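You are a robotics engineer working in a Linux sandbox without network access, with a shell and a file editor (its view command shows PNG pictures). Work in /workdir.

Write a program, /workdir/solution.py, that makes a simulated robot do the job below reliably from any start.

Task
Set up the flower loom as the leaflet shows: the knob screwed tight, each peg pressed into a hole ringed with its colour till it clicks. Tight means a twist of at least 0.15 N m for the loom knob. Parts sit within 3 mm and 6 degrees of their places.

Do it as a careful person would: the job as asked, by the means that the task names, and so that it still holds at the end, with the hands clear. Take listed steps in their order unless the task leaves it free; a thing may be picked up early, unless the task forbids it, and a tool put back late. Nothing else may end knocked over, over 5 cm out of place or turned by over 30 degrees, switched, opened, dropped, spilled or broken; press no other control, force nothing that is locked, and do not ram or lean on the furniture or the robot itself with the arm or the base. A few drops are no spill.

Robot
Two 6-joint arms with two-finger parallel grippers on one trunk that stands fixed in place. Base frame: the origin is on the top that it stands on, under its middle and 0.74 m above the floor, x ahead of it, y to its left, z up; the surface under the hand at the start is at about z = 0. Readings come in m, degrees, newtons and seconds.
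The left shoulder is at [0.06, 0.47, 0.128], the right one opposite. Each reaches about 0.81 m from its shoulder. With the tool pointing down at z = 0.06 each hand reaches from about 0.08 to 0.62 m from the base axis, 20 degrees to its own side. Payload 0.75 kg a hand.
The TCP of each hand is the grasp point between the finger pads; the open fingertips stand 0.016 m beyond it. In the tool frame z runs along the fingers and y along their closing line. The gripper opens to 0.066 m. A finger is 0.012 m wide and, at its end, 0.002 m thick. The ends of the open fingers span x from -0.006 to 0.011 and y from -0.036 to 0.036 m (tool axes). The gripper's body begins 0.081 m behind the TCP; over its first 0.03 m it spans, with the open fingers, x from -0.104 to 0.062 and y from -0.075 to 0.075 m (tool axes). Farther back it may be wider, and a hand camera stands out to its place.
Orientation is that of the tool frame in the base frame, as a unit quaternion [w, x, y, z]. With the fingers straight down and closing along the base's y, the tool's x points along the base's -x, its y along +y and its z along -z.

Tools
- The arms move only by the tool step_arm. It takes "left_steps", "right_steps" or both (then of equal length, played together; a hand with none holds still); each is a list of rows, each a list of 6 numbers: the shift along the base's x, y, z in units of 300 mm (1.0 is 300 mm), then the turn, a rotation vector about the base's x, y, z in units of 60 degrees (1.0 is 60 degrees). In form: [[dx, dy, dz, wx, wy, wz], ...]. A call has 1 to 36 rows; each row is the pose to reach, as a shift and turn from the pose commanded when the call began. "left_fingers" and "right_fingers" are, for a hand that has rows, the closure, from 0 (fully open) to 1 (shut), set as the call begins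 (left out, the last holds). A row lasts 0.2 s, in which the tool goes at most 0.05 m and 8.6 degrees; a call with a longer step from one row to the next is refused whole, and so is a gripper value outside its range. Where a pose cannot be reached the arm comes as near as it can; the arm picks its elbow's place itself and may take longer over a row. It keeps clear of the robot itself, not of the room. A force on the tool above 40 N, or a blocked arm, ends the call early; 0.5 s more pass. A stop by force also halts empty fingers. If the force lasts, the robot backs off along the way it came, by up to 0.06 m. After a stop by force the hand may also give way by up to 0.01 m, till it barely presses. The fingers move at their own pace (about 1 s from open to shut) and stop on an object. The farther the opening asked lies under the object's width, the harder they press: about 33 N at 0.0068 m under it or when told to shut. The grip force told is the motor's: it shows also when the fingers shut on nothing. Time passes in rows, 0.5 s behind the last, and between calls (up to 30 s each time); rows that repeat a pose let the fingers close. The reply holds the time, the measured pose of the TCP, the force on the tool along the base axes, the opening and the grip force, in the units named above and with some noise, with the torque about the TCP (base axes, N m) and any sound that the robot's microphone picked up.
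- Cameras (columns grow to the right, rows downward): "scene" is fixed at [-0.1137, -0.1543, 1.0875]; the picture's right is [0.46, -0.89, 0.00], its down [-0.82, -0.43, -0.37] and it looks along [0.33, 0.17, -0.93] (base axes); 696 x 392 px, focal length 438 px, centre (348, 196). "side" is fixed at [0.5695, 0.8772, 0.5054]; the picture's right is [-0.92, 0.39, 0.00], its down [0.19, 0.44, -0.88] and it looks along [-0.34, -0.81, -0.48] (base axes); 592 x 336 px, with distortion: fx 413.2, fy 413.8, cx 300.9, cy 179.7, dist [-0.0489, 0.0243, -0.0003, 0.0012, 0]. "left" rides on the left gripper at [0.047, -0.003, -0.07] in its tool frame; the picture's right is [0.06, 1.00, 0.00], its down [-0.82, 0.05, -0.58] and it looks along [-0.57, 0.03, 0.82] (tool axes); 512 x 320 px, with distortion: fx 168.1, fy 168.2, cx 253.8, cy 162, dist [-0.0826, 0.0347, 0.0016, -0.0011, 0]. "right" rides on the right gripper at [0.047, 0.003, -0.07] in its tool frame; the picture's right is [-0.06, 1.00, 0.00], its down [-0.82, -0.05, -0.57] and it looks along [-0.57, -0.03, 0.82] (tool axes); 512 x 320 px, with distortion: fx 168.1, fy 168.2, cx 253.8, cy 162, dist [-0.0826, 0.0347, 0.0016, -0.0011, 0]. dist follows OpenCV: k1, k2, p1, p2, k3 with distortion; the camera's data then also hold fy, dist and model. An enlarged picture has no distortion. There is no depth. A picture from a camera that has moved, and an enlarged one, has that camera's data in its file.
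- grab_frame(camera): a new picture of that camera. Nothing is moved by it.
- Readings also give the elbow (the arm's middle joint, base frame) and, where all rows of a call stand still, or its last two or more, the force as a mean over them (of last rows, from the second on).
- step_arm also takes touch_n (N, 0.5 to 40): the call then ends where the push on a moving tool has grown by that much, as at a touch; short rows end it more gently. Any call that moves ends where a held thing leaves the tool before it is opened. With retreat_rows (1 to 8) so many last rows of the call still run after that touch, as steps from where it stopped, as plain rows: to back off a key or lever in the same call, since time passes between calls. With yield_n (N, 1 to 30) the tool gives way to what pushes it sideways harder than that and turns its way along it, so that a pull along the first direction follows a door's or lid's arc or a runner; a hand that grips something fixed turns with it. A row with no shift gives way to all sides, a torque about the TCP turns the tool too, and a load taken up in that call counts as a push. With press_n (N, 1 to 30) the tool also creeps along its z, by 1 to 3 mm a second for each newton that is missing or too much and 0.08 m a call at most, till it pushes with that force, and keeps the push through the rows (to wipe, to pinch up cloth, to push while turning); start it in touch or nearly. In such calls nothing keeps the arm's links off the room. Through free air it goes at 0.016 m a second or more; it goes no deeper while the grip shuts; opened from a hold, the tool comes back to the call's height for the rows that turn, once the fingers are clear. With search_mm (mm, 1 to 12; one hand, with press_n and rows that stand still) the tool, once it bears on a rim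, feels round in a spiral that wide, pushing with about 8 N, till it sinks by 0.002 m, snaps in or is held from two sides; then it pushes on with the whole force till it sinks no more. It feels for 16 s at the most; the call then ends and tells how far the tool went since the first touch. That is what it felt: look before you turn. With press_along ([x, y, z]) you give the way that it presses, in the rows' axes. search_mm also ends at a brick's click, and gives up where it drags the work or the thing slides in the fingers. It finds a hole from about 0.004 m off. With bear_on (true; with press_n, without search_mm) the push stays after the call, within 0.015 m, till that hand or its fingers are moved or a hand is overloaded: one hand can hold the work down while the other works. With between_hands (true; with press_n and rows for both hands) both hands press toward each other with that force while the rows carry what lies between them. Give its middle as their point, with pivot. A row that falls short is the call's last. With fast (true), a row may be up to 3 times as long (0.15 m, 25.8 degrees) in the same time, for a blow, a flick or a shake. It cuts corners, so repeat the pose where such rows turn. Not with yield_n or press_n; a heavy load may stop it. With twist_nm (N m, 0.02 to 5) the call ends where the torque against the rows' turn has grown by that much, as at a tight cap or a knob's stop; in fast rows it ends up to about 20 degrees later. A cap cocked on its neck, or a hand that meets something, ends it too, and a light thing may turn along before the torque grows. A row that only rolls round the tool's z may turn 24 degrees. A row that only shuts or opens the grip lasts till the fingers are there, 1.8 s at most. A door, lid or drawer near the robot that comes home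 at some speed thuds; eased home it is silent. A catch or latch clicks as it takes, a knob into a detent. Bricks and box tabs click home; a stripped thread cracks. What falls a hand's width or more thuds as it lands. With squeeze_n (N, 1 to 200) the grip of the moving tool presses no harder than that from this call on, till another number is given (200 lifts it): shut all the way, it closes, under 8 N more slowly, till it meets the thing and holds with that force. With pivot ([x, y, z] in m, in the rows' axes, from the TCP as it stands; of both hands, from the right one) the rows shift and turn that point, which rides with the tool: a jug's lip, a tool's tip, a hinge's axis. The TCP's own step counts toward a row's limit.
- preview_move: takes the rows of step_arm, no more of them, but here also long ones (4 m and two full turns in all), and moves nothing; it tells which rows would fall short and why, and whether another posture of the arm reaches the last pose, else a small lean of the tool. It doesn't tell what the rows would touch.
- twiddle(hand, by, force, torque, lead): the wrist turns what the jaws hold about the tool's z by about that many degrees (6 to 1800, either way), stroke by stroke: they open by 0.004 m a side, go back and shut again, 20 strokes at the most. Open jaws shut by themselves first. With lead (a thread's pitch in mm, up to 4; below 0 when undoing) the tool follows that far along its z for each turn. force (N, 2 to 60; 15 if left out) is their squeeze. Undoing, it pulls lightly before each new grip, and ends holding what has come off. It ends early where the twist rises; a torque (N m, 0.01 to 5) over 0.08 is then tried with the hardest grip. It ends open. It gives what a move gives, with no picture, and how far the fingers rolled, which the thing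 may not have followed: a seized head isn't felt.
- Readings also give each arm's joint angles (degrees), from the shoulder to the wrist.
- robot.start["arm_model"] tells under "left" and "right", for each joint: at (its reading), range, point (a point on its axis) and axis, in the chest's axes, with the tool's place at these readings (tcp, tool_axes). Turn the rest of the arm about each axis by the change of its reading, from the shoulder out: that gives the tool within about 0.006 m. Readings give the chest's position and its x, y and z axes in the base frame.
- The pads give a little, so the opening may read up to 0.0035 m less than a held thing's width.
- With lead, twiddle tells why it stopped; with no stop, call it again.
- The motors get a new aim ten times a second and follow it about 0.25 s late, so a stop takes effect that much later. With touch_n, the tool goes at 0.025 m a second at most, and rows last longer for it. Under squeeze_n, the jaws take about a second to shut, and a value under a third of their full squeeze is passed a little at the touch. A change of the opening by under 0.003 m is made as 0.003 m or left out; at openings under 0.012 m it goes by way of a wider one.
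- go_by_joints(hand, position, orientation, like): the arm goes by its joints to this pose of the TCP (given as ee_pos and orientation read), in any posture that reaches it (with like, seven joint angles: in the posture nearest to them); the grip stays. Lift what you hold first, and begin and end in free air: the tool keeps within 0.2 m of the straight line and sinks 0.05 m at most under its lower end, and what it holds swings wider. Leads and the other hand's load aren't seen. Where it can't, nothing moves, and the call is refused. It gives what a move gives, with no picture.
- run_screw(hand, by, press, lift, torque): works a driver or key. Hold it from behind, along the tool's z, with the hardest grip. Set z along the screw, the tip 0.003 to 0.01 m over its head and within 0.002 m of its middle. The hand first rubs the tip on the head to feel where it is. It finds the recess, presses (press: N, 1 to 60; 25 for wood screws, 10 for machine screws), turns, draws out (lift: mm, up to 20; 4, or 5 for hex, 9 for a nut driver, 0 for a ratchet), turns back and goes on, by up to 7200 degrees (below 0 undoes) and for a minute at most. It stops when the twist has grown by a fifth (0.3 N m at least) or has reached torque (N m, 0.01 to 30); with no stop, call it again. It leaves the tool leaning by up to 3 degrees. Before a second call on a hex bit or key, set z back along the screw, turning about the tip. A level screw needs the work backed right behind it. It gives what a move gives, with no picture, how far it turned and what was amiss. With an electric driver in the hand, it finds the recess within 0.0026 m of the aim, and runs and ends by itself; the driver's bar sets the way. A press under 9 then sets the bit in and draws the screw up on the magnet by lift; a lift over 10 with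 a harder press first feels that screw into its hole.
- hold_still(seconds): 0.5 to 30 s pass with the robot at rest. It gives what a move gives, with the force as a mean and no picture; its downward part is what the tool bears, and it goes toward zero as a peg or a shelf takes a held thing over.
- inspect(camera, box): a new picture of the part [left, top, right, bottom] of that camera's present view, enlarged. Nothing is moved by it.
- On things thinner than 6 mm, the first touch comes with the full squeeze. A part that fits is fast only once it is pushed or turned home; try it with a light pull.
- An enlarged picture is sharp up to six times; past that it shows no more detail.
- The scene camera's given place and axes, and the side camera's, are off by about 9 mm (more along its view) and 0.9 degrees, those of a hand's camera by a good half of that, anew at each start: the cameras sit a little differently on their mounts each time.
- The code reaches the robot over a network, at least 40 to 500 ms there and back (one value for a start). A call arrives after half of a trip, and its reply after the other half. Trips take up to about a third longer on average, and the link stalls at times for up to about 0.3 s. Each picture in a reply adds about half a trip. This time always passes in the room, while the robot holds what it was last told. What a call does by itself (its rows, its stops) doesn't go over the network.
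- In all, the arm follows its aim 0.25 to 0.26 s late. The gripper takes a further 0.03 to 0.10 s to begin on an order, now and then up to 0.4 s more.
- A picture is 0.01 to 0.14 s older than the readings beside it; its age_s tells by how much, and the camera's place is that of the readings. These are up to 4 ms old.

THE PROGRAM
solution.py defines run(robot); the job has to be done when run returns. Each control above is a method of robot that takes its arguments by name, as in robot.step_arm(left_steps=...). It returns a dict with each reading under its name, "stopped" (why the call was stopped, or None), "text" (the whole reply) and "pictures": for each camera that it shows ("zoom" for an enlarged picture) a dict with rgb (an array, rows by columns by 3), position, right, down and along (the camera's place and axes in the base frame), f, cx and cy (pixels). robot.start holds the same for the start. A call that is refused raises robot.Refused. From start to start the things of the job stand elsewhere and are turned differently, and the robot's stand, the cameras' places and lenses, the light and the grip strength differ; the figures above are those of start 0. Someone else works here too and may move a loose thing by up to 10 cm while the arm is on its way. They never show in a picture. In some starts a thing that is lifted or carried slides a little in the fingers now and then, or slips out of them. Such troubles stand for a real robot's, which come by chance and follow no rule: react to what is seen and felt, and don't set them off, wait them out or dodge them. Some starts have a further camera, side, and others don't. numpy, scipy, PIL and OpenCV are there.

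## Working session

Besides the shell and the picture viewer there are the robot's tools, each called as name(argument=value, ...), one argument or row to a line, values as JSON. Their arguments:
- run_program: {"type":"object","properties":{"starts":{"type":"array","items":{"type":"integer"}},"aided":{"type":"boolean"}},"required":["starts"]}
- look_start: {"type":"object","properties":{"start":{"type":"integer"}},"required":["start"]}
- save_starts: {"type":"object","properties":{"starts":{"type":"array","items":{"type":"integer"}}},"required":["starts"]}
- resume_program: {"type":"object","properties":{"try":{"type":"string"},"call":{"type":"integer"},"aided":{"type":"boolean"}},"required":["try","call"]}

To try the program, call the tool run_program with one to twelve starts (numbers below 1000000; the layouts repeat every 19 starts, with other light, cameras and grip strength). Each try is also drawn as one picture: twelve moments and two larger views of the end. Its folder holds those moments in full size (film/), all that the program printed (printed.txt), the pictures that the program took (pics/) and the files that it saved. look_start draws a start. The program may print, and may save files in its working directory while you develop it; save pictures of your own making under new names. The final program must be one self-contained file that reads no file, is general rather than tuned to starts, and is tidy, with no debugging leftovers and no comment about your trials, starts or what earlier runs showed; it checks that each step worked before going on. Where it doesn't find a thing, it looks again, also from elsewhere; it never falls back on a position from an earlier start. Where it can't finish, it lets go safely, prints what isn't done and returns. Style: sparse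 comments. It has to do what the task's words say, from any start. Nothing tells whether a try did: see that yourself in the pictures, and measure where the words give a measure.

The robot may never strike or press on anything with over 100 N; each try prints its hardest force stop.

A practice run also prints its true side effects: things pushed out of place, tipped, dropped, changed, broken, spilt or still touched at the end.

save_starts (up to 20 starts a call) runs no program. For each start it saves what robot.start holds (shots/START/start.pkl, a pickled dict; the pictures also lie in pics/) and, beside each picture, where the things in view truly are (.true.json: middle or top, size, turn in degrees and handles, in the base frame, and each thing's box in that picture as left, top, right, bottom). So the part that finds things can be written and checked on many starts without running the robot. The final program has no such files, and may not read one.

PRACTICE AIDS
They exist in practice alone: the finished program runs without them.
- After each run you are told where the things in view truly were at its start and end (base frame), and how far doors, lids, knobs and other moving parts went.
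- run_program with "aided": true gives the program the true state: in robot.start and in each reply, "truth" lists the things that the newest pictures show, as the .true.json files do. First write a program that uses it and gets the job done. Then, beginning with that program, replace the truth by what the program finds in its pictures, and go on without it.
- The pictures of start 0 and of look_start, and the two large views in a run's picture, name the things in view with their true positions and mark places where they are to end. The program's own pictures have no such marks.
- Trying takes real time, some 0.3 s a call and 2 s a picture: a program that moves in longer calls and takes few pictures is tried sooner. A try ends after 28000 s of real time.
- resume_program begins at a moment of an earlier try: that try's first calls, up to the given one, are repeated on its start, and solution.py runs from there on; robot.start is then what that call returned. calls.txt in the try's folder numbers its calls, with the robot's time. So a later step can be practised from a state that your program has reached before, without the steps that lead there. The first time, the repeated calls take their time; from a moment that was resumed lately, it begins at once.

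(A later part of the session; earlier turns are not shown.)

```bash
cd /workdir; cat src/i_steps.py
```

```text
# ---------------------------------------------------------------- ring, disc and knob

# Where to aim, beside the place that was seen, in one attempt after the other.
GROPING = np.vstack([np.zeros((2, 3)), polar(1.3 * MM, np.arange(4) * np.pi / 2), polar(2.4 * MM, np.arange(6) * np.pi / 3)])
KNOB_LOOSE, KNOB_TIGHT = 65 * MM, 58 * MM


class Fitter(Bench):
    def take(self, arm, thing, G, opening, widths, gap=16 * MM, across=1.3 * MM, squeeze=200, lead=True):
        """Goes down from above the grasp G and closes on the thing."""
        if lead:
            arm.glide(backed(G, gap + 10 * MM), .08, opening=opening)
        arm.line_up(backed(G, gap), G[:3, 2], across)
        arm.creep(G)
        if 1.2 * MM < abs(arm.miss(G)[2]) < 3.5 * MM and arm.miss(G)[2] * arm.stiffness() > -6:
            arm.creep(backed(G, np.clip(arm.miss(G)[2], -2.5 * MM, 2.5 * MM)))
        if arm.miss(G)[2] < -1.5 * MM:
            arm.line(backed(G, -arm.miss(G)[2]), .04)
        before = arm.miss(G)  #dev
        if dist(arm.miss(G) * [1, 1, .75], 0) > 4.5 * MM:
            note('take blocked', before * 1e3)
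            raise Failed(f'the fingers did not get to the {thing.part.name}')
        arm.fingers(0, squeeze_n=squeeze)
        note('take', thing.part.name, before * 1e3, 'width', arm.width * 1e3, arm.miss(G) * 1e3)
        if not widths[0] * MM < arm.width < widths[1] * MM:
            raise Failed(f'the fingers missed the {thing.part.name}')
        arm.held, arm.grip, arm.clasp = thing, inv(arm.T) @ thing.T, arm.width
        if thing.part in (PEG, KNOB):
            arm.grip[1, 3] -= thing.part.middle(arm.grip)[1]

    def check_hold(self, arm):
        if arm.width < arm.clasp / 2:
            thing, arm.held = arm.held, None
            if thing.part is PEG:
                thing.T = PEG.at(PEG.middle(arm.T @ arm.grip) * [1, 1, 0] + UP * 10 * MM, [1, 0, 0])
            raise (Failed if thing.part is PEG else Lost)(f'the {thing.part.name} slipped out of the {arm.name} hand')

    def release(self, arm, opening, rise=.04):
        thing, arm.held, T = arm.held, None, arm.T
        thing.T = T @ arm.grip
        arm.relax(arm.q, 1.5)
        arm.fingers(opening)
        note('  released', apply(inv(T) @ arm.T, TIP) * 1e3 - TIP * 1e3, arm.heard)
        arm.line(backed(T, rise))

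    def free_spots(self, arm):
        """Places on the table or a tray with nothing near them, the nearest first."""
        patch = np.vstack([polar(r, np.arange(12) * np.pi / 6, 3 * MM) for r in (8 * MM, 20 * MM, 32 * MM, 42 * MM)])
        blocks = self.obstacles()
        spots = np.array(list(itertools.product(np.arange(.06, .5, .02), np.arange(.1, .46, .02) * arm.side, (0, 6 * MM))))
        for spot in sorted(spots, key=lambda spot: dist(spot, arm.T[:3, 3])):
            gaps = np.min([block.gaps(spot + patch) for block in blocks], 0)
            if .24 < dist(spot[:2], arm.shoulder[:2]) < .5 and gaps.min() > 0 and gaps.max() < 6 * MM:
                yield spot

    def lay_down(self, arm, lean):
        """Lets the held thing go on a free spot, with the hand leaning by that much."""
        blocks = self.obstacles()
        for spot, swing in itertools.product(itertools.islice(self.free_spots(arm), 25), (0, 60, -60, 120, -120, 180)):
            T = pose(rot(UP * (np.arctan2(*(spot - arm.shoulder)[1::-1]) + swing * DEG)) @ DOWN @ rot([0, lean, 0]))
            balls = np.vstack([hand_at(T, arm.width), arm.held.balls(T @ arm.grip)])
            T = shifted(T, spot - arm.held.part.middle(T @ arm.grip) * [1, 1, 0] + UP * (MM - (balls[:, 2] - balls[:, 3]).min()))
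            if (arm.ik(T) is not None and arm.ik(backed(T, .04), 2 * DEG) is not None and clearance(hand_at(T, arm.width)[HAND[:, 3] > .01], blocks) > 3 * MM
                    and self.fits(arm, shifted(T, UP * .04), .015, blocks) is not None):
                self.move(arm, shifted(T, UP * .04))
                arm.glide(shifted(T, UP * .012))
                arm.line(T, .03)
                return self.release(arm, min(arm.width + 14 * MM, OPEN))
        raise Failed(f'there is no free spot for the {arm.held.part.name}')

    def lower_wheel(self, arm, seat, entry):
        """Lowers the held wheel step by step into its seat. It meets the base at height `entry`."""
        height = lambda: (arm.T @ arm.grip - seat)[2, 3]
        for aside in GROPING[:7]:
            over = lambda level: shifted(seat, rot(UP * yaw_of(arm.T)) @ aside + UP * level) @ inv(arm.grip)
            arm.line_up(over(entry + 4 * MM), -UP, MM, arm.grip[:3, 3])
            for level in np.linspace(entry - 5 * MM, -4 * MM, round(entry / (4 * MM)) + 1):
                arm.line(over(level), .03)
                note('  set_on', level * 1e3, (arm.T @ arm.grip - seat)[:3, 3] * 1e3, arm.force, arm.heard)
                if height() > level + 6 * MM:
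                    break
            if height() < 5 * MM:
                return
            arm.line(over(entry + 14 * MM), .06)
            self.check_hold(arm)
        raise Failed(f'the {arm.held.part.name} does not go into its place')

    def trace_wheel(self, wheel, views):
        T = self.wheels[wheel].T
        for found in filter(None, (wheel.match(view, T[2, 3], yaw_of(T)) for view in views)):
            T = found[0]
        level = bool(self.seated)
        T, seen = wheel.trace(levelled(T) if level else T, views, [.03, .03, 2 * MM, .003, .003, .2] if level else np.repeat([.03, .2], 3), 9 * MM)
        note('studied', wheel.name, T[:3, 3] * 1e3, tilt_of(T) / DEG, yaw_of(T) / DEG)
        if seen.sum() < 3:
            raise Lost(f'the {wheel.name} is not where it was')
        return T

    def study_wheel(self, arm, wheel):
        thing = self.wheels[wheel]
        thing.T = self.trace_wheel(wheel, self.views_round(arm, thing.middle, wheel.radius + .04, 2, 15 * DEG, .23))

    def study_loom(self, arm):
        """Finds the loom anew, as this arm sees it."""
        views = self.views_round(arm, self.base[:3, 3] + UP * PLATE_TOP, .13, 2, 13 * DEG, .24)
        if not self.mounted:
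            base, agree = fit_base(self.base, views, MM)
            note('base', arm.name, len(views), base[:3, 3] * 1e3, yaw_of(base) / DEG, agree)
            if agree < .6:
                raise Lost('the base is not where it was')
            self.place_base(base)
            return views
        ring = self.wheels[RING]
        self.shift_loom(self.trace_wheel(RING, views) @ inv(ring.T))
        if self.wheels[DISC] in self.mounted and not self.seated:
            disc = inv(ring.T) @ self.trace_wheel(DISC, views)
            self.wheels[DISC].T = ring.T @ flat(*disc[:2, 3], 0, yaw_of(disc))
        return views

    def follow_loom(self, view, least=1.5):
        """Corrects the loom's pose by a close view of it."""
        ring, wheels = self.wheels[RING], [thing for thing in self.mounted if thing.part is not KNOB]
        rims = Rims(np.vstack([apply(inv(ring.T) @ thing.T, thing.part.holes) for thing in wheels]),
                    np.concatenate([thing.part.tints for thing in wheels]))
        T, seen = rims.trace(levelled(ring.T), [view], [5 * MM, 5 * MM, 3 * MM, .005, .005, .04], 12 * MM)
        note('follow', difference(T, ring.T) / np.repeat([MM, DEG], 3))
        if seen.sum() < least:
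            raise Lost('the loom is not where it was')
        self.shift_loom(T @ inv(ring.T))

    def wheel_in_hand(self, arm):
        self.check_hold(arm)
        wheel = arm.held.part
        view = arm.look((arm.T @ arm.grip)[:3, 3], wheel.radius + (.02 if wheel is RING else .05))
        T, seen = wheel.trace(arm.T @ arm.grip, [view], [3 * MM] * 3 + [.04] * 3, 14 * MM)
        if seen.sum() < 1.4:
            raise Failed(f'the {wheel.name} was not seen in the hand')
        note('in hand', difference(T, arm.T @ arm.grip) / np.repeat([MM, DEG], 3))
        arm.grip = inv(arm.T) @ T
        return view

    def seat_of(self, wheel, quarter):
        return levelled(self.base @ flat(0, 0, WHEEL_TOP, wheel.turn + quarter * np.pi / 2))

    def plan_wheel(self, arm, wheel):
        """A grip on the wheel, and the quarter turn by which it then goes on the base."""
        thing, plans = self.wheels[wheel], []
        blocks = self.obstacles(thing)
        beside = [block for other in self.things() if other is not thing for block in other.blocks()] + self.room()
        beside += [block for T in self.trays for block in tray_blocks(T)[1:]]
        for yaw, side, lean in itertools.product(np.arange(24) * 15 * DEG, (1, -1) if wheel is RING else (0,), (0, 12 * DEG, 22 * DEG)):
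            R = DOWN @ rot([0, lean, 0])
            G = flat(0, 0, 0, yaw) @ pose(R, np.array([0, side * 75, (-11 if side else 3) + 3 * lean]) * MM - R @ TIP)
            q = self.fits(arm, thing.T @ G, -5 * MM, blocks)
            if q is None or arm.straight(shifted(thing.T @ G, UP * .07), q) is None:
                continue
            room = min(clearance(hand_at(thing.T @ G, 44 * MM), beside), 8 * MM)
            for quarter in range(4):
                ends = [arm.ik(shifted(self.seat_of(wheel, quarter) @ G, UP * h)) for h in (0, .075)]
                if all(end is not None for end in ends) and clearance(thinned(arm.balls(ends[0])), self.room() + self.stands()) > .015:
                    cost = np.abs(q - ends[0]).max() + 3 * (arm.stretch(q) + arm.stretch(ends[0])) + .3 * abs(q[5]) + 6 * lean
                    plans.append((cost - room / (2 * MM), G, quarter))
        if not plans:
            raise Failed(f'the {arm.name} arm cannot carry the {wheel.name} to the base')
        return min(plans, key=lambda plan: plan[0])[1:]

    def mount_wheel(self, wheel):
        thing = self.wheels[wheel]
        arm = self.by_reach(thing.middle)[0]
        self.park(self.other(arm))
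        self.study_loom(arm)
        self.study_wheel(arm, wheel)
        G, quarter = self.plan_wheel(arm, wheel)
        self.move(arm, backed(thing.T @ G, .05), opening=44 * MM, rest=3)
        view = arm.look(thing.middle, wheel.radius + .02)
        thing.T, seen = wheel.trace(thing.T, [view], [3 * MM, 3 * MM, MM, .005, .005, .02], 8 * MM)
        if seen.sum() < 2:
            raise Lost(f'the {wheel.name} is not where it was')
        self.take(arm, thing, thing.T @ G, 44 * MM, (20, 33))
        arm.line(shifted(arm.T, UP * .06), .06)
        self.wheel_in_hand(arm)
        entry = 12 * MM if wheel is RING else STUD_TOP - WHEEL_TOP
        over = lambda height: shifted(self.seat_of(wheel, quarter), UP * height) @ inv(arm.grip)
        self.move(arm, over(.066), speed=.1)
        self.wheel_in_hand(arm)
        arm.glide(over(entry + 16 * MM), .06, rest=3)
        view = self.wheel_in_hand(arm)
        if wheel is DISC:
            self.follow_loom(view, 1)
        seat = self.seat_of(wheel, quarter)
        self.lower_wheel(arm, seat, entry)
        self.release(arm, 44 * MM)
        self.study_wheel(arm, wheel)
        off = difference(thing.T, seat)
        note('seat', off / np.repeat([MM, DEG], 3))
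        if dist(off[:2], 0) > 12 * MM or abs(off[2]) > 5 * MM or tilt_of(thing.T) > 2 * DEG:
            raise Lost(f'the {wheel.name} does not lie flat on the base')
        self.base = thing.T @ inv(seat) @ self.base if wheel is RING else self.base
        self.mounted.append(thing)

    def study_knob(self, arm):
        knob = self.knob
        views = self.views_round(arm, knob.middle, .04, 3, 28 * DEG, .15)
        shots = [(view, knob_mask(view, knob.middle)) for view in views]
        T, _ = KNOB.trace(knob.T, shots, (.02, .02, .01, .5, .5), (12 * MM, 5 * MM, 2 * MM))
        guesses = [T] + [KNOB.at(KNOB.middle(T), axis) for axis in (-UP, *polar(1, np.arange(4) * np.pi / 4))]
        fits = [fit_knob(P, views, (.01, .01, .01, .7, .7)) for P in guesses]
        T, likeness = max(((T, sharpness + KNOB.overlap(T, shots)) for T, sharpness in fits), key=lambda fit: fit[1])
        note('knob', KNOB.middle(T) * 1e3, T[:3, 2] * 100, np.array([f[1] for f in fits]) * 100, likeness)
        if likeness < 2.3 - .05 * min(self.setbacks, 3):
            self.decoys.append(knob.middle)
            raise Lost('the knob is not where it was')
        knob.T = knob_upright(T, views)

    def knob_seat(self, height, yaw=0.):
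        """The knob's pose on the stud, with its foot at that height."""
        stud = apply(self.wheels[DISC].T, UP * (height + KNOB.length - WHEEL_TOP))
        return pose(rot(UP * yaw) @ DOWN, stud)

    def plan_knob(self, arm):
        """A grasp of the knob, the opening for it, and the knob's turn on the stud."""
        plans, blocks, seat = [], self.obstacles(self.knob), self.knob_seat(KNOB_LOOSE)
        facing = np.arctan2(*(seat[:3, 3] - arm.shoulder)[1::-1])
        for yaw, depth, lean in itertools.product(np.arange(24) * 15 * DEG, (15 * MM, 11 * MM), (0, 12 * DEG, 22 * DEG)):
            R = rot([0, -lean, 0])
            G = pose(R, UP * (depth - 5 * MM) - R @ (TIP - UP * 5 * MM))
            T = self.knob.T @ flat(0, 0, 0, yaw) @ G
            q = self.fits(arm, backed(T, .04), 0, blocks)
            ends = [arm.ik(shifted(self.knob_seat(KNOB_LOOSE, facing) @ G, UP * h)) for h in (0, .04)]
            if q is None or arm.ik(T) is None or any(end is None for end in ends):
                continue
            for opening in (42 * MM, 34 * MM):
                room = min(clearance(hand_at(T, opening), blocks), opening / 2 - 14 * MM, 4 * MM)
                plans.append((room / MM + depth / (4 * MM) - .5 * abs(q[5]) + 4 * abs(T[2, 1]) - 8 * lean, yaw, T, opening))
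        if not plans:
            raise Failed('the knob is out of reach')
        _, yaw, T, opening = max(plans, key=lambda plan: plan[0])
        self.knob.T = self.knob.T @ flat(0, 0, 0, yaw)
        return T, opening, facing

    def knob_in_hand(self, arm):
        """Looks whether the knob has slid in the fingers."""
        held = arm.T @ arm.grip
        T, _ = fit_knob(held, [arm.look(KNOB.middle(held), .03)], (4 * MM, .3 * MM, 4 * MM, .01, .03))
        note('knob in hand', (inv(held) @ T)[:3, 3] * 1e3, _)
        if 2 * MM < dist(KNOB.middle(T), KNOB.middle(held)) < 9 * MM:
            arm.grip = inv(arm.T) @ T

    def lower_knob(self, arm, yaw):
        """Feels the held knob onto the stud; where it meets the stud's tip it stays 4 mm higher."""
        for attempt, aside in enumerate(GROPING):
            arm.glide(self.knob_seat(KNOB_LOOSE + .02, yaw) @ inv(arm.grip), rest=3)
            self.check_hold(arm)
            level = self.base[2, 3]
            self.follow_loom(arm.look(self.wheels[DISC].middle, DISC.radius + .02))
            if attempt:
                self.shift_loom(pose(p=UP * (level - self.base[2, 3])))
                self.knob_in_hand(arm)
            T, foot = shifted(self.knob_seat(KNOB_LOOSE, yaw), aside) @ inv(arm.grip), apply(arm.grip, UP * KNOB.length)
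            height = lambda: (apply(arm.T, foot) - apply(T, foot))[2]
            arm.line_up(shifted(T, UP * 9 * MM), -UP, .8 * MM, foot)
            arm.line(shifted(T, UP * MM), .03)
            for force in (2, 3, 4):
                arm.press(T, force)
                note('  knob at', (apply(arm.T, foot) - apply(T, foot)) * 1e3)
                if height() < (1.4 + .15 * attempt) * MM:
                    return
        raise Failed('the knob does not go onto the stud')

    def take_knob(self, arm, G, opening):
        self.move(arm, backed(G, .04), opening=opening, rest=3)
        view = arm.look(self.knob.middle, .04)
        if KNOB.overlap(self.knob.T, [(view, knob_mask(view, self.knob.middle))]) < .5:
            raise Lost('the knob is not where it was')
        self.decoys.append(self.knob.middle)
        self.take(arm, self.knob, G, opening, (24, 32), gap=19 * MM)
        self.decoys.pop()
        arm.line(shifted(arm.T, UP * .05), .06)
        self.check_hold(arm)

    def tip_knob(self, arm):
        """Lets a knob that lies on its side or its top go so tilted that it settles a quarter turn nearer to upright."""
        axis, plans, blocks = self.knob.T[:3, 2], [], self.obstacles(self.knob)
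        ways = [axis] if abs(axis[2]) < .8 else polar(1, np.arange(12) * np.pi / 6)
        for way, roll, lean, opening in itertools.product(ways, (0, 15, -15), (25, 15, 5), (42 * MM, 34 * MM)):
            R = axes(way, -UP) @ rot([roll * DEG, 0, 0]) @ rot([0, lean * DEG, 0])
            G = pose(R, self.knob.middle - R @ (TIP - UP * 5 * MM))
            if arm.ik(G) is not None and all(self.fits(arm, T, 0, blocks) is not None for T in (backed(G, .04), shifted(G, UP * .05))):
                room = min(clearance(hand_at(G, opening), blocks), opening / 2 - 14 * MM, 4 * MM)
                plans.append((room / MM + (lean - abs(roll)) / 10, G, opening))
        if not plans:
            raise Failed('the knob is out of reach')
        note('tip', max(p[0] for p in plans))
        self.take_knob(arm, *max(plans, key=lambda plan: plan[0])[1:])
        self.lay_down(arm, -48 * DEG)
        self.knob.T = KNOB.at(self.knob.middle - UP * 5 * MM, -UP)

    def set_knob(self):
        if self.knob is None:
            raise Lost('the knob was not found')
        arm = self.by_reach(self.knob.middle)[0]
        self.study_loom(arm)
        self.study_knob(arm)
        if self.knob.T[2, 2] > -.75:
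            return self.tip_knob(arm)
        if dist(self.knob.middle, KNOB.middle(self.knob_seat(KNOB_LOOSE))) > .01:
            G, opening, yaw = self.plan_knob(arm)
            self.take_knob(arm, G, opening)
            self.move(arm, shifted(self.knob_seat(KNOB_LOOSE, yaw), UP * .04) @ inv(arm.grip), speed=.1)
            self.lower_knob(arm, yaw)
            self.release(arm, 42 * MM)
        self.knob.T, self.strokes = self.knob_seat(KNOB_LOOSE), 0
        self.mounted.append(self.knob)

    def wrench(self, arm):
        """Grips the knob hard and turns on till the pads slip; returns the twist that it bore."""
        arm.fingers(0, squeeze_n=200)
        arm.lean(arm.q, -3 * UP)
        twists, peak = [], 0
        while len(twists) < (7 if peak > .1 else 3) and peak < .3:
            arm.roll(5 * DEG, 3 * DEG, rest=0)
            twists.append(arm.twist)
            peak = sum(sorted(twists)[-3:]) / 3
        note('wrench', np.array(twists) * 100, arm.heard)
        return peak

    def knob_grasp(self, yaw):
        return self.knob_seat(KNOB_TIGHT, yaw) @ pose(p=UP * 11 * MM - TIP)

    def reach_for_knob(self, arm, yaw):
        """Brings the open fingers round the knob on the stud."""
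        self.move(arm, backed(self.knob_grasp(yaw), .045), opening=40 * MM, rest=3)
        view = arm.look(self.wheels[DISC].middle, DISC.radius + .02)
        self.follow_loom(view)
        if KNOB.overlap(self.knob.T, [(view, knob_mask(view, self.knob.middle))]) < .4:
            self.mounted.remove(self.knob)
            raise Lost('the knob is not on the stud')
        arm.glide(backed(self.knob_grasp(yaw), .032))
        arm.line_up(backed(self.knob_grasp(yaw), .022), -UP, MM)
        arm.glide(self.knob_grasp(yaw))

    def close_on_knob(self, arm, yaw, squeeze):
        self.follow_loom(arm.look(self.wheels[DISC].middle, DISC.radius + .02), .8)
        for _ in range(2):
            if dist(arm.miss(self.knob_grasp(yaw)) * [1, .7, .6], 0) > 1.3 * MM:
                arm.glide(self.knob_grasp(yaw))
        arm.relax(arm.goal, 3.5 if self.strokes < 4 else 1.5)
        arm.fingers(0, squeeze_n=squeeze)
        note('  shut', apply(arm.T - self.knob_grasp(yaw), TIP) * 1e3, arm.force)
        if arm.width < 20 * MM:
            raise Stopped('the fingers missed the knob')

    def tighten_knob(self):
        """Runs the knob down with a grip so light that it slips before the loom turns, and tries now and then to tighten it."""
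        arm, stroke = self.by_reach(self.knob.middle)[0], 240 * DEG
        yaw = np.arctan2(*(self.knob.middle - arm.shoulder)[1::-1]) + stroke / 2
        self.reach_for_knob(arm, yaw)
        for _ in range(24):
            self.strokes += 1
            try:
                self.close_on_knob(arm, yaw, np.clip(self.strokes / 3, 4.5, 8))
                if self.strokes > 10 and self.strokes % 2:
                    self.tight = self.wrench(arm) > .22
                else:
                    arm.roll(stroke)
                    note('stroke', self.strokes, arm.width * 1e3, (apply(arm.T - self.knob_grasp(yaw), TIP)) * 1e3, arm.twist)
                arm.fingers(40 * MM, squeeze_n=200)
            except Stopped:
                arm.fingers(40 * MM, squeeze_n=200)
                arm.line(shifted(arm.T, UP * .04))
                self.reach_for_knob(arm, yaw)
                continue
            if self.tight:
                arm.line(shifted(arm.T, UP * .04))
                self.knob.T = self.knob_seat(KNOB_TIGHT)
                return self.study_loom(arm)
            arm.roll(difference(self.knob_grasp(yaw), arm.fk(arm.goal))[3:] @ -UP % -(2 * np.pi))
        raise Failed('the knob does not get tight')
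```

```bash
cd /workdir; cat src/g_find.py; cat ps.sh sm.sh lg.sh res.sh; cat dev/dbg.py
```

```text
# ---------------------------------------------------------------- finding things

CELL = 2 * MM
CHART = np.stack(np.meshgrid(np.arange(-.1, .7, CELL), np.arange(-.62, .62, CELL), [0.], indexing='ij'), -1)[:, :, 0]
RACK = np.array([(x, y, 18) for x in (-22, 22) for y in (-72, -24, 24, 72)]) * MM


def table_tint(views):
    """How the table's colour in these pictures differs from a grey green."""
    u, v = (np.concatenate([view.score(k)[view.hidden == 0][::17] for view in views]) for k in 'uv')
    table = u < np.percentile(u, 60)
    return np.median(u[table]) + .06, np.median(v[table]) + .19


def charted(views, images, z):
    """The images laid on the level z (one, or one for each cell), a layer for each; masked where unseen."""
    layers = []
    for view, image in zip(views, images):
        px = view.project(CHART + np.multiply.outer(z, UP)).astype(np.float32)
        layers.append(cv2.remap(np.where(view.hidden, np.nan, image).astype(np.float32), px, None, cv2.INTER_LINEAR, borderValue=np.nan))
    return np.ma.masked_invalid(layers)


def rack_spots(view):
    """Pixels of the dark holes in wood."""
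    light, size = view.score('light'), view.scale(view.on_plane(view.size / 2, 0)) * MM
    around = cv2.morphologyEx(light, cv2.MORPH_CLOSE, np.ones((int(11 * size) | 1,) * 2))
    spots = []
    for px in blobs((light < .6 * around) & (view.hidden == 0), 6):
        middle = px.mean(0)
        place = view.on_plane(middle, RACK[0, 2])
        spread = np.sqrt(np.linalg.eigvalsh(np.cov(view.on_plane(px, RACK[0, 2])[:, :2].T)).clip(0)) * 2 / MM
        rim = view.project(place + polar(6.5 * MM, np.arange(8) * np.pi / 4))
        if 1.6 < spread[0] and spread[1] < min(4.8, 1.6 * spread[0]) and np.median(view.sample(view.score('wood'), rim)) > 1:
            spots.append(middle)
    return np.array(spots).reshape(-1, 2)


def find_tray(views, side):
    """A tray's pose by the holes of its rack; the origin lies under their middle."""
    spots = np.vstack([view.on_plane(rack_spots(view), RACK[0, 2]) for view in views]) @ [1, 1j, 0]
    spots, model = spots[spots.imag * side > .05], RACK @ [1, 1j, 0]
    best = (4.2, None)
    for spot, hole, yaw in itertools.product(spots, model, np.arange(-30, 31, 2) * DEG):
        gaps = np.abs(spots[:, None] - spot - (model - hole) * np.exp(1j * yaw))
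        quality = np.clip(1 - (gaps.min(0) / (7 * MM)) ** 2, 0, 1).sum()
        if quality > best[0]:
            best = (quality, gaps)
    if best[1] is None:
        return None
    keep = best[1].min(1) < 5 * MM
    spots, model = spots[keep], model[best[1].argmin(1)[keep]]
    yaw = np.angle(np.vdot(model - model.mean(), spots - spots.mean()))
    middle = spots.mean() - np.exp(1j * yaw) * model.mean()
    return flat(middle.real, middle.imag, 0, yaw)


def fit_tray(T, views):
    """Corrects a tray's pose by those of its rack's holes that show."""
    sightings = []
    for view in views:
        for px in rack_spots(view):
            away = dist(view.project(apply(T, RACK)), px) / view.scale(T[:3, 3])
            sightings += [(view, RACK[away.argmin()], px)] * int(away.min() < 7 * MM)
    posed = lambda x: nudged(T, np.r_[x[:3], 0, 0, x[3]])
    misses = lambda x: np.concatenate([(view.project(apply(posed(x), hole)) - px) / view.scale(T[:3, 3]) / (.4 * MM)
                                       for view, hole, px in sightings] + [x / [3 * MM, 3 * MM, 2 * MM, .02]])
    return posed(least_squares(misses, np.zeros(4), x_scale=[MM, MM, MM, .01], loss='soft_l1').x)


def find_leaflet(views):
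    """The foot of the leaflet, as its x and its least and greatest y."""
    white = [(view.score('v') > -.16) & (np.abs(view.score('u') - .05) < .12)
             & (view.score('pale') > 1.25 * np.percentile(view.score('pale'), 35)) for view in views]
    chart = (charted(views, white, 0).mean(0).filled(0) > .6) & (CHART[..., 0] > .38) & (np.abs(CHART[..., 1]) < .45)
    chart = cv2.morphologyEx(chart.astype(np.uint8), cv2.MORPH_CLOSE, np.ones((5, 5)))
    chart = cv2.morphologyEx(chart, cv2.MORPH_OPEN, np.ones((3, 25)))
    rows = np.nonzero(chart.sum(1) * CELL > .12)[0]
    if not len(rows):
        return None
    ys = CHART[0, chart[rows[0]:rows[0] + 8].any(0), 1]
    return CHART[rows[0], 0, 0], ys.min(), ys.max()


def plate_gaps(T, eye, rays):
    eye, rays, corner = apply(inv(T), eye), rays @ T[:3, :3], 6 * MM
    levels = np.linspace(2 * MM, PLATE_TOP, 6)[:, None, None]
    d = np.abs(eye[:2] + rays[:, :2] * (levels - eye[2]) / rays[:, 2:]) - PLATE + corner
    return (dist(np.maximum(d, 0), 0) + np.minimum(d.max(-1), 0)).min(0) - corner


def fit_base(T, views, rise=.1 * MM):
    """Fits the base's plate to the edges of the wood near it; returns its pose and the share of edge points that agree."""
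    corners = np.array(list(itertools.product((-PLATE, PLATE), (-PLATE, PLATE), (0, PLATE_TOP))))
    give = np.array([.03, .03, rise, .3])
    for reach, scale in ((12 * MM, 2 * MM), (4 * MM, .6 * MM)):
        outlines = []
        for view in views:
            hull, band = view.hull(apply(T, corners)), reach * view.scale(T[:3, 3])
            outlines.append(view.outline(view.mask('wood'), grown(hull, band) & grown(1 - hull, band), 200))
        posed = lambda x: nudged(T, np.r_[x[:3], 0, 0, x[3]])
        gaps = lambda x: np.concatenate([plate_gaps(posed(x), *outline) for outline in outlines]) / scale
        x, _ = solve(lambda x: np.r_[gaps(x) / np.hypot(1, gaps(x)), x / give], np.zeros(4), np.array([MM, MM, MM, .01]))
        agree, T = (np.abs(gaps(x)) < 2.5).sum() / (len(gaps(x)) + 20), posed(x)
    return T, agree


def find_base(views, trays):
    wood = charted(views, [view.mask('wood') for view in views], PLATE_TOP).mean(0).filled(0).astype(np.float32)
    for T in trays:
        wood[tray_blocks(T)[0].gaps(CHART.reshape(-1, 3)).reshape(wood.shape) < 10 * MM] = 0
    cells = np.moveaxis(np.indices((151, 151)), 0, -1) * CELL - .15
    best = (-np.inf, None)
    for yaw in np.arange(-45, 45, 3) * DEG:
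        d = np.abs(cells @ rot(UP * yaw)[:2, :2]).max(-1) - PLATE
        fit = cv2.filter2D(wood, -1, ((d < 0) - 1. * ((d > 0) & (d < 15 * MM))).astype(np.float32), borderType=cv2.BORDER_CONSTANT)
        if fit.max() > best[0]:
            best = (fit.max(), flat(*CHART.reshape(-1, 3)[fit.argmax()], yaw))
    T, agree = fit_base(best[1], views)
    return T if best[0] * CELL ** 2 > 2 * PLATE ** 2 and agree > .4 else None


def leaflet_cover(view, leaflet):
    x, low, high = leaflet
    return view.hull([(x + up * .7, y, up) for up in (0, .15, .3) for y in (low, high)
                      if apply(inv(view.T), (x + up * .7, y, up))[2] > 0] or [(0, 0, -1)])


def peg_guesses(view, px, z):
    """Poses, lying and standing, for a patch that may be one peg or two."""
    guesses = []
    points = view.on_plane(px, z)
    along = np.linalg.eigh(np.cov(points.T))[1][:, 2]
    parts = [points]
    if len(px) / view.scale(points.mean(0)) ** 2 > 520 * MM ** 2:
        for way in (along, np.cross(UP, along)):
            ahead = (points - points.mean(0)) @ way > 0
            parts += [points[ahead], points[~ahead]]
    for part in parts:
        along = np.linalg.eigh(np.cov(part.T))[1][:, 2]
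        guesses += [PEG.at(part.mean(0), along * way) for way in (1, -1)]
    return guesses + [PEG.at(view.on_plane(px.mean(0), z + 26 * MM) - UP * 4 * MM, -UP)]


def find_pegs(shots, give, known=(), levels=(10 * MM,), most=6):
    """The poses of the pegs on masks of one colour, given as (view, mask); known poses are tried first."""
    left, found = [(view, mask & ~view.hidden) for view, mask in shots], []

    def explain(batches, near, least):
        fits = []
        for guesses in batches:
            fits += [(PEG.overlap(T, near, 4 * MM), overlap, T) for T, overlap in (PEG.trace(T, near, give) for T in guesses)]
            likeness, overlap, T = max(fits, key=lambda fit: fit[0])
            if likeness > .8:
                break
        if overlap < .62 or likeness < least:
            return False
        found.extend([T] * all(dist(PEG.middle(T), PEG.middle(P)) > 8 * MM for P in found))
        for view, mask in left:
            mask &= ~grown(PEG.cover(view, T), (1.2 if any(view is v for v, _ in near) else 4) * MM * view.scale(PEG.middle(T)))
        return True

    doubted = [T for T in known if not explain([[T, PEG.at(PEG.middle(T), -T[:3, 2])]], left, .8)]
    for _ in range(3 * most):
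        patches = []
        for view, mask in left:
            rough = grown(view.hidden, 3)
            for px in blobs(mask, 25):
                place = view.on_plane(px.mean(0), levels[0])
                area = len(px) / (view.scale(place) * MM) ** 2
                cut = px.min() < 2 or (px > view.size - 3).any() or view.sample(rough, px).any()
                if area > (200 if cut else 90) and view.steepness(place) > .6:
                    patches.append((min(area, 900 - area) - 300 * cut + 300 * view.steepness(place), view, mask, px))
        if not patches or len(found) >= most:
            break
        _, view, mask, px = max(patches, key=lambda patch: patch[0])
        middle = view.on_plane(px.mean(0), levels[0])
        others = [shot for shot in left if shot[0].arm is view.arm and shot[0].clear(middle)
                  and shot[0].steepness(middle) > .6 and dist(shot[0].T[:3, 3], view.T[:3, 3]) > .02]
        near = [(view, mask)] + sorted(others, key=lambda shot: -shot[0].steepness(middle))[:2]
        batches = [[T for T in doubted if dist(PEG.middle(T), middle) < .03] + peg_guesses(view, px, levels[0])]
        if not explain(batches + [peg_guesses(view, px, z) for z in levels[1:]], near, .4):
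            mask[px[:, 1], px[:, 0]] = 0
    return found


def knob_mask(view, middle):
    """The pale patch near that place."""
    pale, px, size = view.score('pale'), view.project(middle), view.scale(middle)
    away = dist(np.moveaxis(np.indices(pale.shape)[::-1], 0, -1), px) / size
    top, ground = np.percentile(pale[away < 12 * MM], 80), np.percentile(pale[(away > 20 * MM) & (away < 30 * MM)], 75)
    return ((pale > ground + .3 * (top - ground)) & (view.score('v') > -.35)).astype(np.uint8)


def fit_knob(T, views, give, blurs=(MM, .35 * MM)):
    """Moves the knob till its two rims lie on the sharpest edges; returns its pose and their sharpness."""
    around, end = np.tile(polar(1, np.arange(40) * np.pi / 20), (2, 1)), np.repeat([0, 1], 40)
    points = around * (12.35 + .5 * end[:, None]) * MM + np.outer(end, UP) * KNOB.length
    middle, scales = KNOB.middle(T), np.repeat([MM, .08], [3, 2])

    def posed(x):
        R = T[:3, :3] @ rot([x[3], x[4], 0])
        return pose(R, middle + T[:3, :3] @ x[:3] - R[:, 2] * KNOB.length / 2)

    def sharpness(P):
        total = 0
        for view, (rightward, downward) in zip(views, slopes):
            eye = apply(inv(P), view.T[:3, 3])
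            weights = ((around @ eye > 13 * MM) | np.where(end, eye[2] > KNOB.length, eye[2] < 0)) * np.where(end == (eye[2] > 0), 1, .5)
            px = view.project(apply(P, points))
            along = view.project(apply(P, points + np.cross(UP, around) * MM)) - px
            along /= dist(along, 0)[:, None] + 1e-9
            at = lambda image: cv2.remap(image, np.float32(px[None]), None, cv2.INTER_CUBIC)[0]
            total += weights @ np.log1p(dist(at(rightward) * along[:, 1:] - at(downward) * along[:, :1], 0) / .06) / weights.sum()
        return total / len(views)

    x = np.zeros(5)
    for blur in blurs:
        slopes = [view.slopes(blur * view.scale(middle)) for view in views]
        x = minimize(lambda x: .02 * dist(x * scales / give, 0) ** 2 - sharpness(posed(x * scales)), x, method='Nelder-Mead',
                     options=dict(initial_simplex=x + np.eye(6, 5) * 1.5 * blur / MM, xatol=.05, fatol=1e-3)).x
    return posed(x * scales), sharpness(posed(x * scales))


def knob_upright(T, views):
    """The knob's pose, or that with its ends swapped, by which end shows the hole."""
    face = np.vstack([polar(r * MM, np.arange(12) * np.pi / 6) for r in (1.5, 3, 7, 9)])
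    ends, holes = [T, KNOB.at(KNOB.middle(T), -T[:3, 2])], [[], []]
    for view, (k, P) in itertools.product(views, enumerate(ends)):
        if unit(P[:3, 3] - view.T[:3, 3]) @ P[:3, 2] > .25:
            inner, outer = np.log(view.sample(view.score('light'), view.project(apply(P, face))) + 5).reshape(2, -1)
            holes[k].append(np.abs(inner - np.median(outer)).mean())
    note('   holes', np.array(holes[0]) * 100, np.array(holes[1]) * 100)
    return ends[int(max(holes[0], default=.1) > max(holes[1], default=.1))]


def find_knob(views, skip, levels, doubts):
    """The pose of the one pale, round thing; `skip` gives the pixels to leave out, `levels` and `doubts` are charts."""
    cells = dist(np.moveaxis(np.indices((31, 31)), 0, -1), 15) * CELL
    kernel = lambda mask: (mask / mask.sum()).astype(np.float32)
    pales = [np.where(mask, np.nan, np.log(view.score('pale') + 5) - 2 * np.maximum(view.score('u') - .17, 0)) for view, mask in zip(views, skip)]
    contrasts = []
    for layer in charted(views, pales, levels + 20 * MM):
        seen = lambda mask: cv2.filter2D(1 - layer.mask.astype(np.float32), -1, kernel(mask))
        mean = lambda mask: cv2.filter2D(layer.filled(0), -1, kernel(mask)) / (seen(mask) + 1e-6)
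        band = (cells > 22 * MM) & (cells < 30 * MM)
        around = np.max([mean(np.rot90(band & (np.indices(band.shape).min(0) >= 15), k)) for k in range(4)], 0)
        contrasts.append(np.ma.masked_where(seen(cells < 9 * MM) < .99, mean(cells < 9 * MM) - around))
    contrasts = np.ma.array(contrasts)
    contrast = contrasts.sum(0).filled(0) / (contrasts.count(0) + .7) - doubts
    middle = CHART.reshape(-1, 3)[contrast.argmax()] + UP * (levels.flat[contrast.argmax()] + 15 * MM)
    near = sorted((view for view in views if view.clear(middle, 25)), key=lambda view: -view.steepness(middle))[:2]
    if contrast.max() < .2 or not near:
        return None
    return KNOB.trace(KNOB.at(middle, -UP), [(view, knob_mask(view, middle)) for view in near], (.01, .01, MM, .03, .03))[0]
#!/bin/bash
# ps.sh RUNPREFIX : peg outcomes: click force, x miss, u unclicked, L laid down, F failure
for d in /workdir/runs/$1*; do r=$(basename $d); echo -n "$r: "; ./lg.sh $r | awk '/STEP press in purple peg 1/{f=1} f' | awk '/ press [0-9]/{ if($0~/snap/ && !s){s=$3}} /seated/{ if($6=="True") printf "%s ",s; else if($5=="True") printf "u "; else printf "x"; s=""} /STEP make/{printf "(P)"} /saved [a-z]*[0-9]_[0-9]* /{printf "L"} /FAILED/{printf "F"} /STEP/{s=""} END{print ""}'; done
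#!/bin/bash
# sm.sh RUNPREFIX : short summary of each try
for d in /workdir/runs/$1*; do r=$(basename $d); l=$d/log.txt
echo "== $r: pegs clicked in grip $(grep -c 'seated.*True True' $l), unclicked $(grep -c 'seated.*True False' $l), misses $(grep -c 'seated.*False False' $l), lay-downs $(grep -c 'saved .*[0-9]_[0-9]* call' $l); $(grep END $l)"
grep -h "FAILED\|STOPPED\|wrench.*\(2[2-9]\|3[0-9]\)\.\|Error" $l | sed 's/np.float64//g; s/  */ /g' | cut -c1-170; tail -1 $d/printed.txt | cut -c1-200
done
#!/bin/bash
sed 's/np.float64//g; s/  */ /g; s/\[ /[/g; s/ \]/]/g' /workdir/runs/$1/log.txt | grep -v "${2:- trace}" | cut -c1-${3:-220}
#!/bin/bash
# res.sh RUN/STATE [last step] [stop at failure] [extra dev files]
cd /workdir; echo "run = resumed('$1', '${2:-none}', ${3:-False})" > dev/res.py; ./build.sh dbg ${@:4} res
t=$(grep -h "saved $(basename $1) " runs/$(dirname $1)/log.txt | tail -1 | awk '{print $1}')
awk -v t=$t '$2<=t+0.06{n=$1} END{print "call", n, "t", t}' runs/$(dirname $1)/calls.txt
import pickle, time, os, json
from PIL import Image
np.set_printoptions(suppress=True, linewidth=200, precision=1)
_LOG = None
def log(*a):
    global _LOG
    if _LOG is None: _LOG = open('log.txt', 'w')
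    print(*a, file=_LOG, flush=True)
def dump(name, obj):
    pickle.dump(obj, open(name + '.pkl', 'wb'))
def vdump(v):
    return dict(rgb=v.rgb, f=v.f, cx=v.centre[0], cy=v.centre[1], T=v.T, q=v.q, arm=v.arm.name if v.arm else None, hidden=v.hidden)
_R = None
def note(*a):
    log('%6.1f' % (_R.t if _R else 0), *[np.round(x, 2) if isinstance(x, (float, np.floating)) else x for x in a])
class Tap:
    def __init__(s, robot):
        global _R
        s.r, s.t, s.n, s.start, s.Refused = robot, 0, 0, robot.start, robot.Refused; _R = s
    def __getattr__(s, k):
        def f(**kw):
            out = getattr(s.r, k)(**kw); s.n += 1; s.t = out.get('t', s.t)
            if out.get('stopped'): note('STOPPED', k, out['stopped'])
            return out
        return f
_CL = ('Arm', 'View', 'Thing', 'Bench', 'Fitter', 'Pegger', 'Job')
def _blank(c): return object.__new__(c)
def save(J, name):
    r = J.robot
    for o in [J] + J.arms: o.robot = None
    class P(pickle.Pickler):
        def persistent_id(s, o):
            if isinstance(o, (Wheel, Solid)): return 'part:' + o.name
            if isinstance(o, type) and o.__name__ in _CL: return 'class:' + o.__name__
            if o is _blank: return 'class:_blank'
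        def reducer_override(s, o):
            if type(o).__name__ in _CL:
                d = dict(o.__dict__)
                if '_scores' in d: d['_scores'] = None
                return _blank, (type(o),), d
            return NotImplemented
    with open(name + '.pkl', 'wb') as f: P(f).dump(J)
    for o in [J] + J.arms: o.robot = r
    note('saved', name, 'call', r.n if r else None)
def restore(path, robot):
    G = globals()
    class U(pickle.Unpickler):
        def persistent_load(s, k):
            t, n = k.split(':')
            return G[n.upper()] if t == 'part' else G.get('Job', G['Pegger']) if n in ('Bench', 'Fitter', 'Pegger') else G[n]
    J = U(open(path, 'rb')).load()
    for o in [J] + J.arms: o.robot = robot
    J.__dict__ = {**dict(decoys=[], setbacks=0, scene_camera=np.array([-.1137,-.1543,1.0875]), chance=np.random.default_rng(0)), **J.__dict__}
    for a in J.arms: a.__dict__.setdefault('gripping', False)
    for t in J.things():
        t.__dict__ = {**dict(visits=0, tried=[], presses=0, clicked=t in J.seated.values()), **t.__dict__}
    return J

import traceback
def explain(e):
    note('FAILED', repr(e))
    if not isinstance(e, Failed): log(traceback.format_exc())
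    _F.append(e)
    if STOP_AT_FAILURE or len(_F) >= MAX_FAILURES: raise SystemExit
def checkpoint(J, name):
    J.sightings = J.tips = None
    name = name + ('_%d' % _R.t if name == 'look round' or name in [n for n, *_ in J.steps()] else '')
    save(J, name.replace('press in ', '').replace(' peg ', '').replace('put on the ', '').replace(' ', '_'))
    if name == LAST: raise SystemExit
STOP_AT_FAILURE, LAST, MAX_FAILURES, _F = False, None, 8, []
_run = globals().get('run')
def run(robot):
    try: _run(Tap(robot))
    except SystemExit: pass
    import resource; u = resource.getrusage(resource.RUSAGE_SELF); note('END cpu', u.ru_utime, 'MB', u.ru_maxrss // 1024)
def resumed(path, last=None, stop=False):
    def run(robot):
        global LAST, STOP_AT_FAILURE
        LAST, STOP_AT_FAILURE = last, stop
        try: restore('/workdir/runs/' + path + '.pkl', Tap(robot)).work()
        except SystemExit: pass
    return run
```

```bash
cd /workdir; cat src/a_base.py; grep -n "" runs/053_start39/printed.txt | grep -n -i "could not\|width 41" | head -30
```

```text
"""Assembles the flower loom: ring, disc and knob, then the pegs colour by colour."""
import copy
import itertools
from collections import Counter, namedtuple
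from contextlib import suppress

import cv2
import numpy as np
from numpy.linalg import inv
from scipy import ndimage
from scipy.optimize import least_squares, minimize
from scipy.spatial.distance import cdist

MM = 1e-3
DEG = np.pi / 180
UP = np.array([0., 0., 1.])
DOWN = np.diag([-1., 1., -1.])


class Failed(Exception):
    pass


class Lost(Failed):
    """A thing has to be sought all over the table."""


class Stopped(Failed):
    """The robot ended a move early."""


# ---------------------------------------------------------------- geometry

def unit(v):
    return np.asarray(v, float) / np.linalg.norm(v)


def rot(v):
    return cv2.Rodrigues(np.asarray(v, float))[0]


def rotvec(R):
    return cv2.Rodrigues(np.ascontiguousarray(R[:3, :3], float))[0].ravel()


def pose(R=np.eye(3), p=(0, 0, 0)):
    T = np.eye(4)
    T[:3, :3], T[:3, 3] = R, p
    return T


def flat(x, y, z, yaw):
    return pose(rot(UP * yaw), (x, y, z))


def apply(T, points):
    return np.asarray(points) @ T[:3, :3].T + T[:3, 3]


def shifted(T, d):
    return pose(T[:3, :3], T[:3, 3] + d)


def backed(T, d):
    return shifted(T, -T[:3, 2] * d)


def nudged(T, x):
    return pose(rot(x[3:6]) @ T[:3, :3], T[:3, 3] + x[:3])


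def difference(A, B):
    return np.r_[A[:3, 3] - B[:3, 3], rotvec(A[:3, :3] @ B[:3, :3].T)]


def axes(x, z):
    z = unit(z)
    y = unit(np.cross(z, x))
    return np.c_[np.cross(y, z), y, z]


def yaw_of(T):
    return np.arctan2(T[1, 0], T[0, 0])


def tilt_of(T):
    return np.arccos(np.clip(T[2, 2], -1, 1))


def levelled(T):
    return flat(*T[:3, 3], yaw_of(T))


def wrap(angle, period=2 * np.pi):
    return (angle + period / 2) % period - period / 2


def polar(radius, angles, z=0.):
    angles = np.asarray(angles, float)
    return np.stack([radius * np.cos(angles), radius * np.sin(angles), np.full_like(angles, z)], -1)


def dist(a, b):
    return np.linalg.norm(np.asarray(a) - b, axis=-1)


def quaternion_matrix(q):
    w, x, y, z = unit(q)
    return np.array([[1 - 2 * (y * y + z * z), 2 * (x * y - w * z), 2 * (x * z + w * y)],
                     [2 * (x * y + w * z), 1 - 2 * (x * x + z * z), 2 * (y * z - w * x)],
                     [2 * (x * z - w * y), 2 * (y * z + w * x), 1 - 2 * (x * x + y * y)]])


def quaternion(R):
    v = rotvec(R)
    angle = np.linalg.norm(v)
    return np.r_[np.cos(angle / 2), v * np.sinc(angle / (2 * np.pi)) / 2]


def solve(misses, x, scales, rounds=25):
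    """Damped least squares; `scales` are sizes of comparable weight for the unknowns."""
    r, damping = misses(x), 1e-3
    for _ in range(rounds):
        J = np.array([(misses(x + d * .02) - r) / .02 for d in np.diag(scales)]).T
        H = J.T @ J
        for _ in range(6):
            step = -np.linalg.solve(H + damping * np.diag(np.diag(H) + 1e-6), J.T @ r)
            trial = misses(x + step * scales)
            if trial @ trial < r @ r:
                break
            damping *= 8
        else:
            break
        x, r, damping = x + step * scales, trial, damping / 4
        if np.abs(step).max() < .02:
            break
    return x, r @ r
1:1:Could not put on the ring this time: the ring is not where it was.
2:2:Could not press in red peg 1 this time: the left arm was stopped: stopped in row 22 (left hand): the arm was blocked (hand on something outside); the commanded pose is now the measured one.
3:3:Could not press in red peg 1 this time: the fingers did not get to the peg.
4:4:Could not press in red peg 1 this time: the fingers did not get to the peg.
5:5:Could not press in red peg 4 this time: the fingers did not get to the peg.
6:6:Could not press in red peg 4 this time: the fingers did not get to the peg.
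7:7:Could not press in red peg 4 this time: the fingers did not get to the peg.
8:8:Could not press in red peg 4 this time: the fingers did not get to the peg.
```

```bash
cd /workdir; ./lg.sh 053_start39 | grep -n "" | awk -F: '$1<60' | cut -c1-200 | head -60; ./lg.sh 053_start39 | grep -B14 -A25 "width 41" | cut -c1-240
```

```text
1: 0.0 STEP look round
2: 173.8 join [-11.9 4.5 -4. 0. 0. 2.] [-0.1 1.3] [-0. -0.5 1.4]
3: 173.8 stock [4, 4, 4, 4] [232.5 -403.3 14.9]
4: 173.8 saved look_round_173 call 92
5: 173.8 STEP put on the ring
6: 211.0 base left 2 [289. -0.4 -2.3] 27.39 0.95
7: 219.3 studied ring [408.2 321. 20.2] 0.21 0.1
8: 225.4 FAILED Lost('the ring is not where it was')
9: 231.2 STEP look round
10: 291.4 stock [4, 4, 4, 4] [232.1 -404. 12.3]
11: 291.4 saved look_round_291 call 140
12: 291.4 STEP put on the ring
13: 328.1 base left 2 [288.9 -0.3 -2.4] 27.37 0.95
14: 336.6 studied ring [386.4 341.9 20.] 0.2 0.14
15: 350.8 take ring [0.9 -0.1 0.2] width 26.0 [1.2 0.2 0.4]
16: 353.2 in hand [-0.7 0.2 0. 0.2 -0. 0.]
17: 359.3 in hand [0. 0. 0. -0. 0. 0.]
18: 362.5 in hand [-0. 0. -0. 0.1 -0. 0.]
19: 373.6 set_on 7.0 [-0.3 0.8 6.5] [1.1 -0.2 2.7] 
20: 375.2 set_on 3.33 [0.1 0.3 2.9] [1.6 0.9 3.] 
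21: 376.7 set_on -0.33 [0. 0.5 1.3] [0.8 2.1 6.] 
22: 378.3 set_on -4.0 [0.1 0.5 1.3] [-0.6 1.1 14.1] 
23: 381.6 released [-0.1 0. -0.1] 
24: 389.8 studied ring [288.7 -1. 41.] 0.56 -62.54
25: 389.8 seat [-0.2 -0.7 1.3 0.5 -0.2 0.1]
26: 389.8 saved ring call 176
27: 389.8 STEP put on the disc
28: 403.1 studied ring [287. -1.6 44.6] 1.2 -62.98
29: 411.4 studied disc [414.9 -232.7 20.6] 0.6 -35.23
30: 427.9 take disc [0.6 -0.4 -0.9] width 28.9 [0.3 0.1 -0.5]
31: 430.6 in hand [-0.6 0.1 -0.6 0.1 0.1 0.]
32: 436.4 in hand [0. 0. 0. 0. -0. 0.]
33: 439.2 in hand [0. -0. 0. 0. -0. 0.]
34: 439.2 follow [-0.1 0.3 0. -1. -0.5 0.1]
35: 443.8 set_on 23.0 [-0.1 -0.7 19.4] [2.1 4.9 2.2] 
36: 445.3 set_on 19.14 [0.3 -0.3 17.8] [1. 2.8 2.7] 
37: 446.8 set_on 15.29 [0.2 -0.6 14.2] [1.5 3.8 3.] 
38: 448.3 set_on 11.43 [-0.1 -0.5 11.3] [0.8 2.3 3.4] 
39: 449.8 set_on 7.57 [-0. -0.2 7.1] [1.1 2.6 3.9] 
40: 451.3 set_on 3.71 [-0.1 -0.2 3.6] [0.3 2.3 3.5] 
41: 452.8 set_on -0.14 [-0.2 -0.1 0.] [2.3 5.5 5.4] 
42: 454.3 set_on -4.0 [0.1 0.3 -0.3] [2. 3.2 11.1] 
43: 457.4 released [0.1 -0.1 0.6] 
44: 465.1 studied disc [287.3 -1.1 44.4] 0.87 -39.79
45: 465.1 seat [0.4 0.2 -0.2 0.8 0.4 0.6]
46: 465.1 saved disc call 215
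47: 465.1 STEP put on the knob
48: 471.7 studied ring [287. -1.7 45.2] 0.76 -62.91
49: 471.7 studied disc [287.3 -1.4 45.1] 0.89 -39.77
50: 485.2 knob [234.3 -404.4 12.3] [-0.7 30.5 -95.2] [192.4 192.5 143.5 148.4 136.4 159.1] 2.79
51: 485.2 holes [2. 1.9 2.1] []
52: 504.9 take knob [-0.6 -0.4 -0.] width 26.8 [0.2 0. 0.6]
53: 516.4 follow [-0.2 0.2 -0.5 -0.3 -0.1 -0.1]
54: 523.8 press 2 [-0.4 -0.6 -0.4] [-1.2 -1.7 5.9] 26.8 
55: 523.8 knob at [-0.5 -0.7 -0.3]
56: 527.0 released [0.3 -0.3 -0.3] 
57: 529.1 saved knob call 243
58: 529.1 STEP screw the knob tight
59: 534.4 follow [0.2 0.2 -0. -0.1 -0.2 0.1]
1174.3 feel [0. 0.8 5.4] [3.3 -4.9 0.9] 
1177.4 press 2 [-0. 0.9 1.2] [-0.5 1.9 5.3] 10.7 
1177.4 at 3.63
1180.2 press 4 [-0.4 1.2 1.3] [-1.9 4.3 5.9] 10.7 
1180.2 at 1.96
1183.1 press 7 [-1. 2.3 0.2] [-1.8 2.3 8.5] 10.7 heard: snap
1185.6 press 7 [-1. 2.3 0.2] [1.5 -1. 10.2] 10.7 heard: snap
1185.6 seated disc 0 True True
1188.8 released [0.5 0.1 -0.1] heard: snap
1191.0 saved purple4 call 522
1191.0 STEP press in red peg 1
1199.2 pegs red [259.8 315.4 12.5] [21. -97.8 -0.2] before 1
1199.2 plan red ends 54.0 -2.81 [3. 1.7 18.4 2. 40.] tool z [-0. 0.2 -100.]
1210.4 hover [-0.7 -0. -0.] [20.8 -97.8 1.5]
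1220.1 take peg [-0.4 0. -1.1] width 41.6 [-0.8 0.4 -0.1]
1228.7 STOPPED step_arm stopped in row 22 (left hand): the arm was blocked (hand on something outside); the commanded pose is now the measured one
1228.7 FAILED Stopped('the left arm was stopped: stopped in row 22 (left hand): the arm was blocked (hand on something outside); the commanded pose is now the measured one')
1247.3 released [0.7 -1.2 -0.3] heard: snap
1257.0 STEP press in red peg 1
1263.5 pegs red [362.2 363.5 20.3] [99.6 5.6 -7.4] teal [304.9 361.9 24.5] [43.4 80.5 -40.4] before 1
1263.5 plan red shaft 24.0 4.0 [7.6 40. 37. 5.2 40.] tool z [-7.4 -0.4 -99.7]
1268.9 hover [-0.3 0. -0.1] [99.3 5.7 -10.8]
1280.3 take blocked [0.4 -2. -8.1]
1280.3 FAILED Failed('the fingers did not get to the peg')
1285.3 STEP press in red peg 1
1292.0 pegs red [362.8 362.9 19.6] [99.7 3.4 -7.1] before 1
1292.0 plan red shaft 18.0 3.0 [4.6 40. 39.3 0.5 40.] tool z [-7.9 42. -90.4]
1296.3 hover [-0.1 1.8 -0.1] [99.6 -2.3 -8.8]
1309.7 STOPPED step_arm stopped in row 5 (left hand): the force on the tool changed by as much as was asked; the commanded pose now lies on the row's line, as far along as the tool got
1311.3 take blocked [-1.6 -0.2 -15.7]
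1311.3 FAILED Failed('the fingers did not get to the peg')
1317.4 STEP press in red peg 1
1324.8 pegs red [319.4 -175.4 9.4] [62.7 75.4 -19.6] before 1
1324.8 plan red shaft 24.0 3.52 [7.6 24.2 33.9 0.6 40.] tool z [3.7 -28.1 -95.9]
1329.3 hover [0.2 -0.3 -0.] [63.2 74.5 -21.6]
1341.2 take peg [-1.4 1.4 -2.8] width 7.8 [-1.5 1.3 -3.2]
1349.4 peg in hand right [25. -0. 13.5] [-100. 0.1 0.8] -> [24.1 0.7 15.3] [-99.9 -0.5 -3.2] across 0.6
1355.2 taker sees [0.6 1. 1.3] [0.7 1. 100.]
1359.6 taker sees [-0.8 -0.3 1.3] [0.6 -0. 100.]
1369.2 take peg [2.5 -0. 0.3] width 10.7 [2.1 0. 0.3]
```

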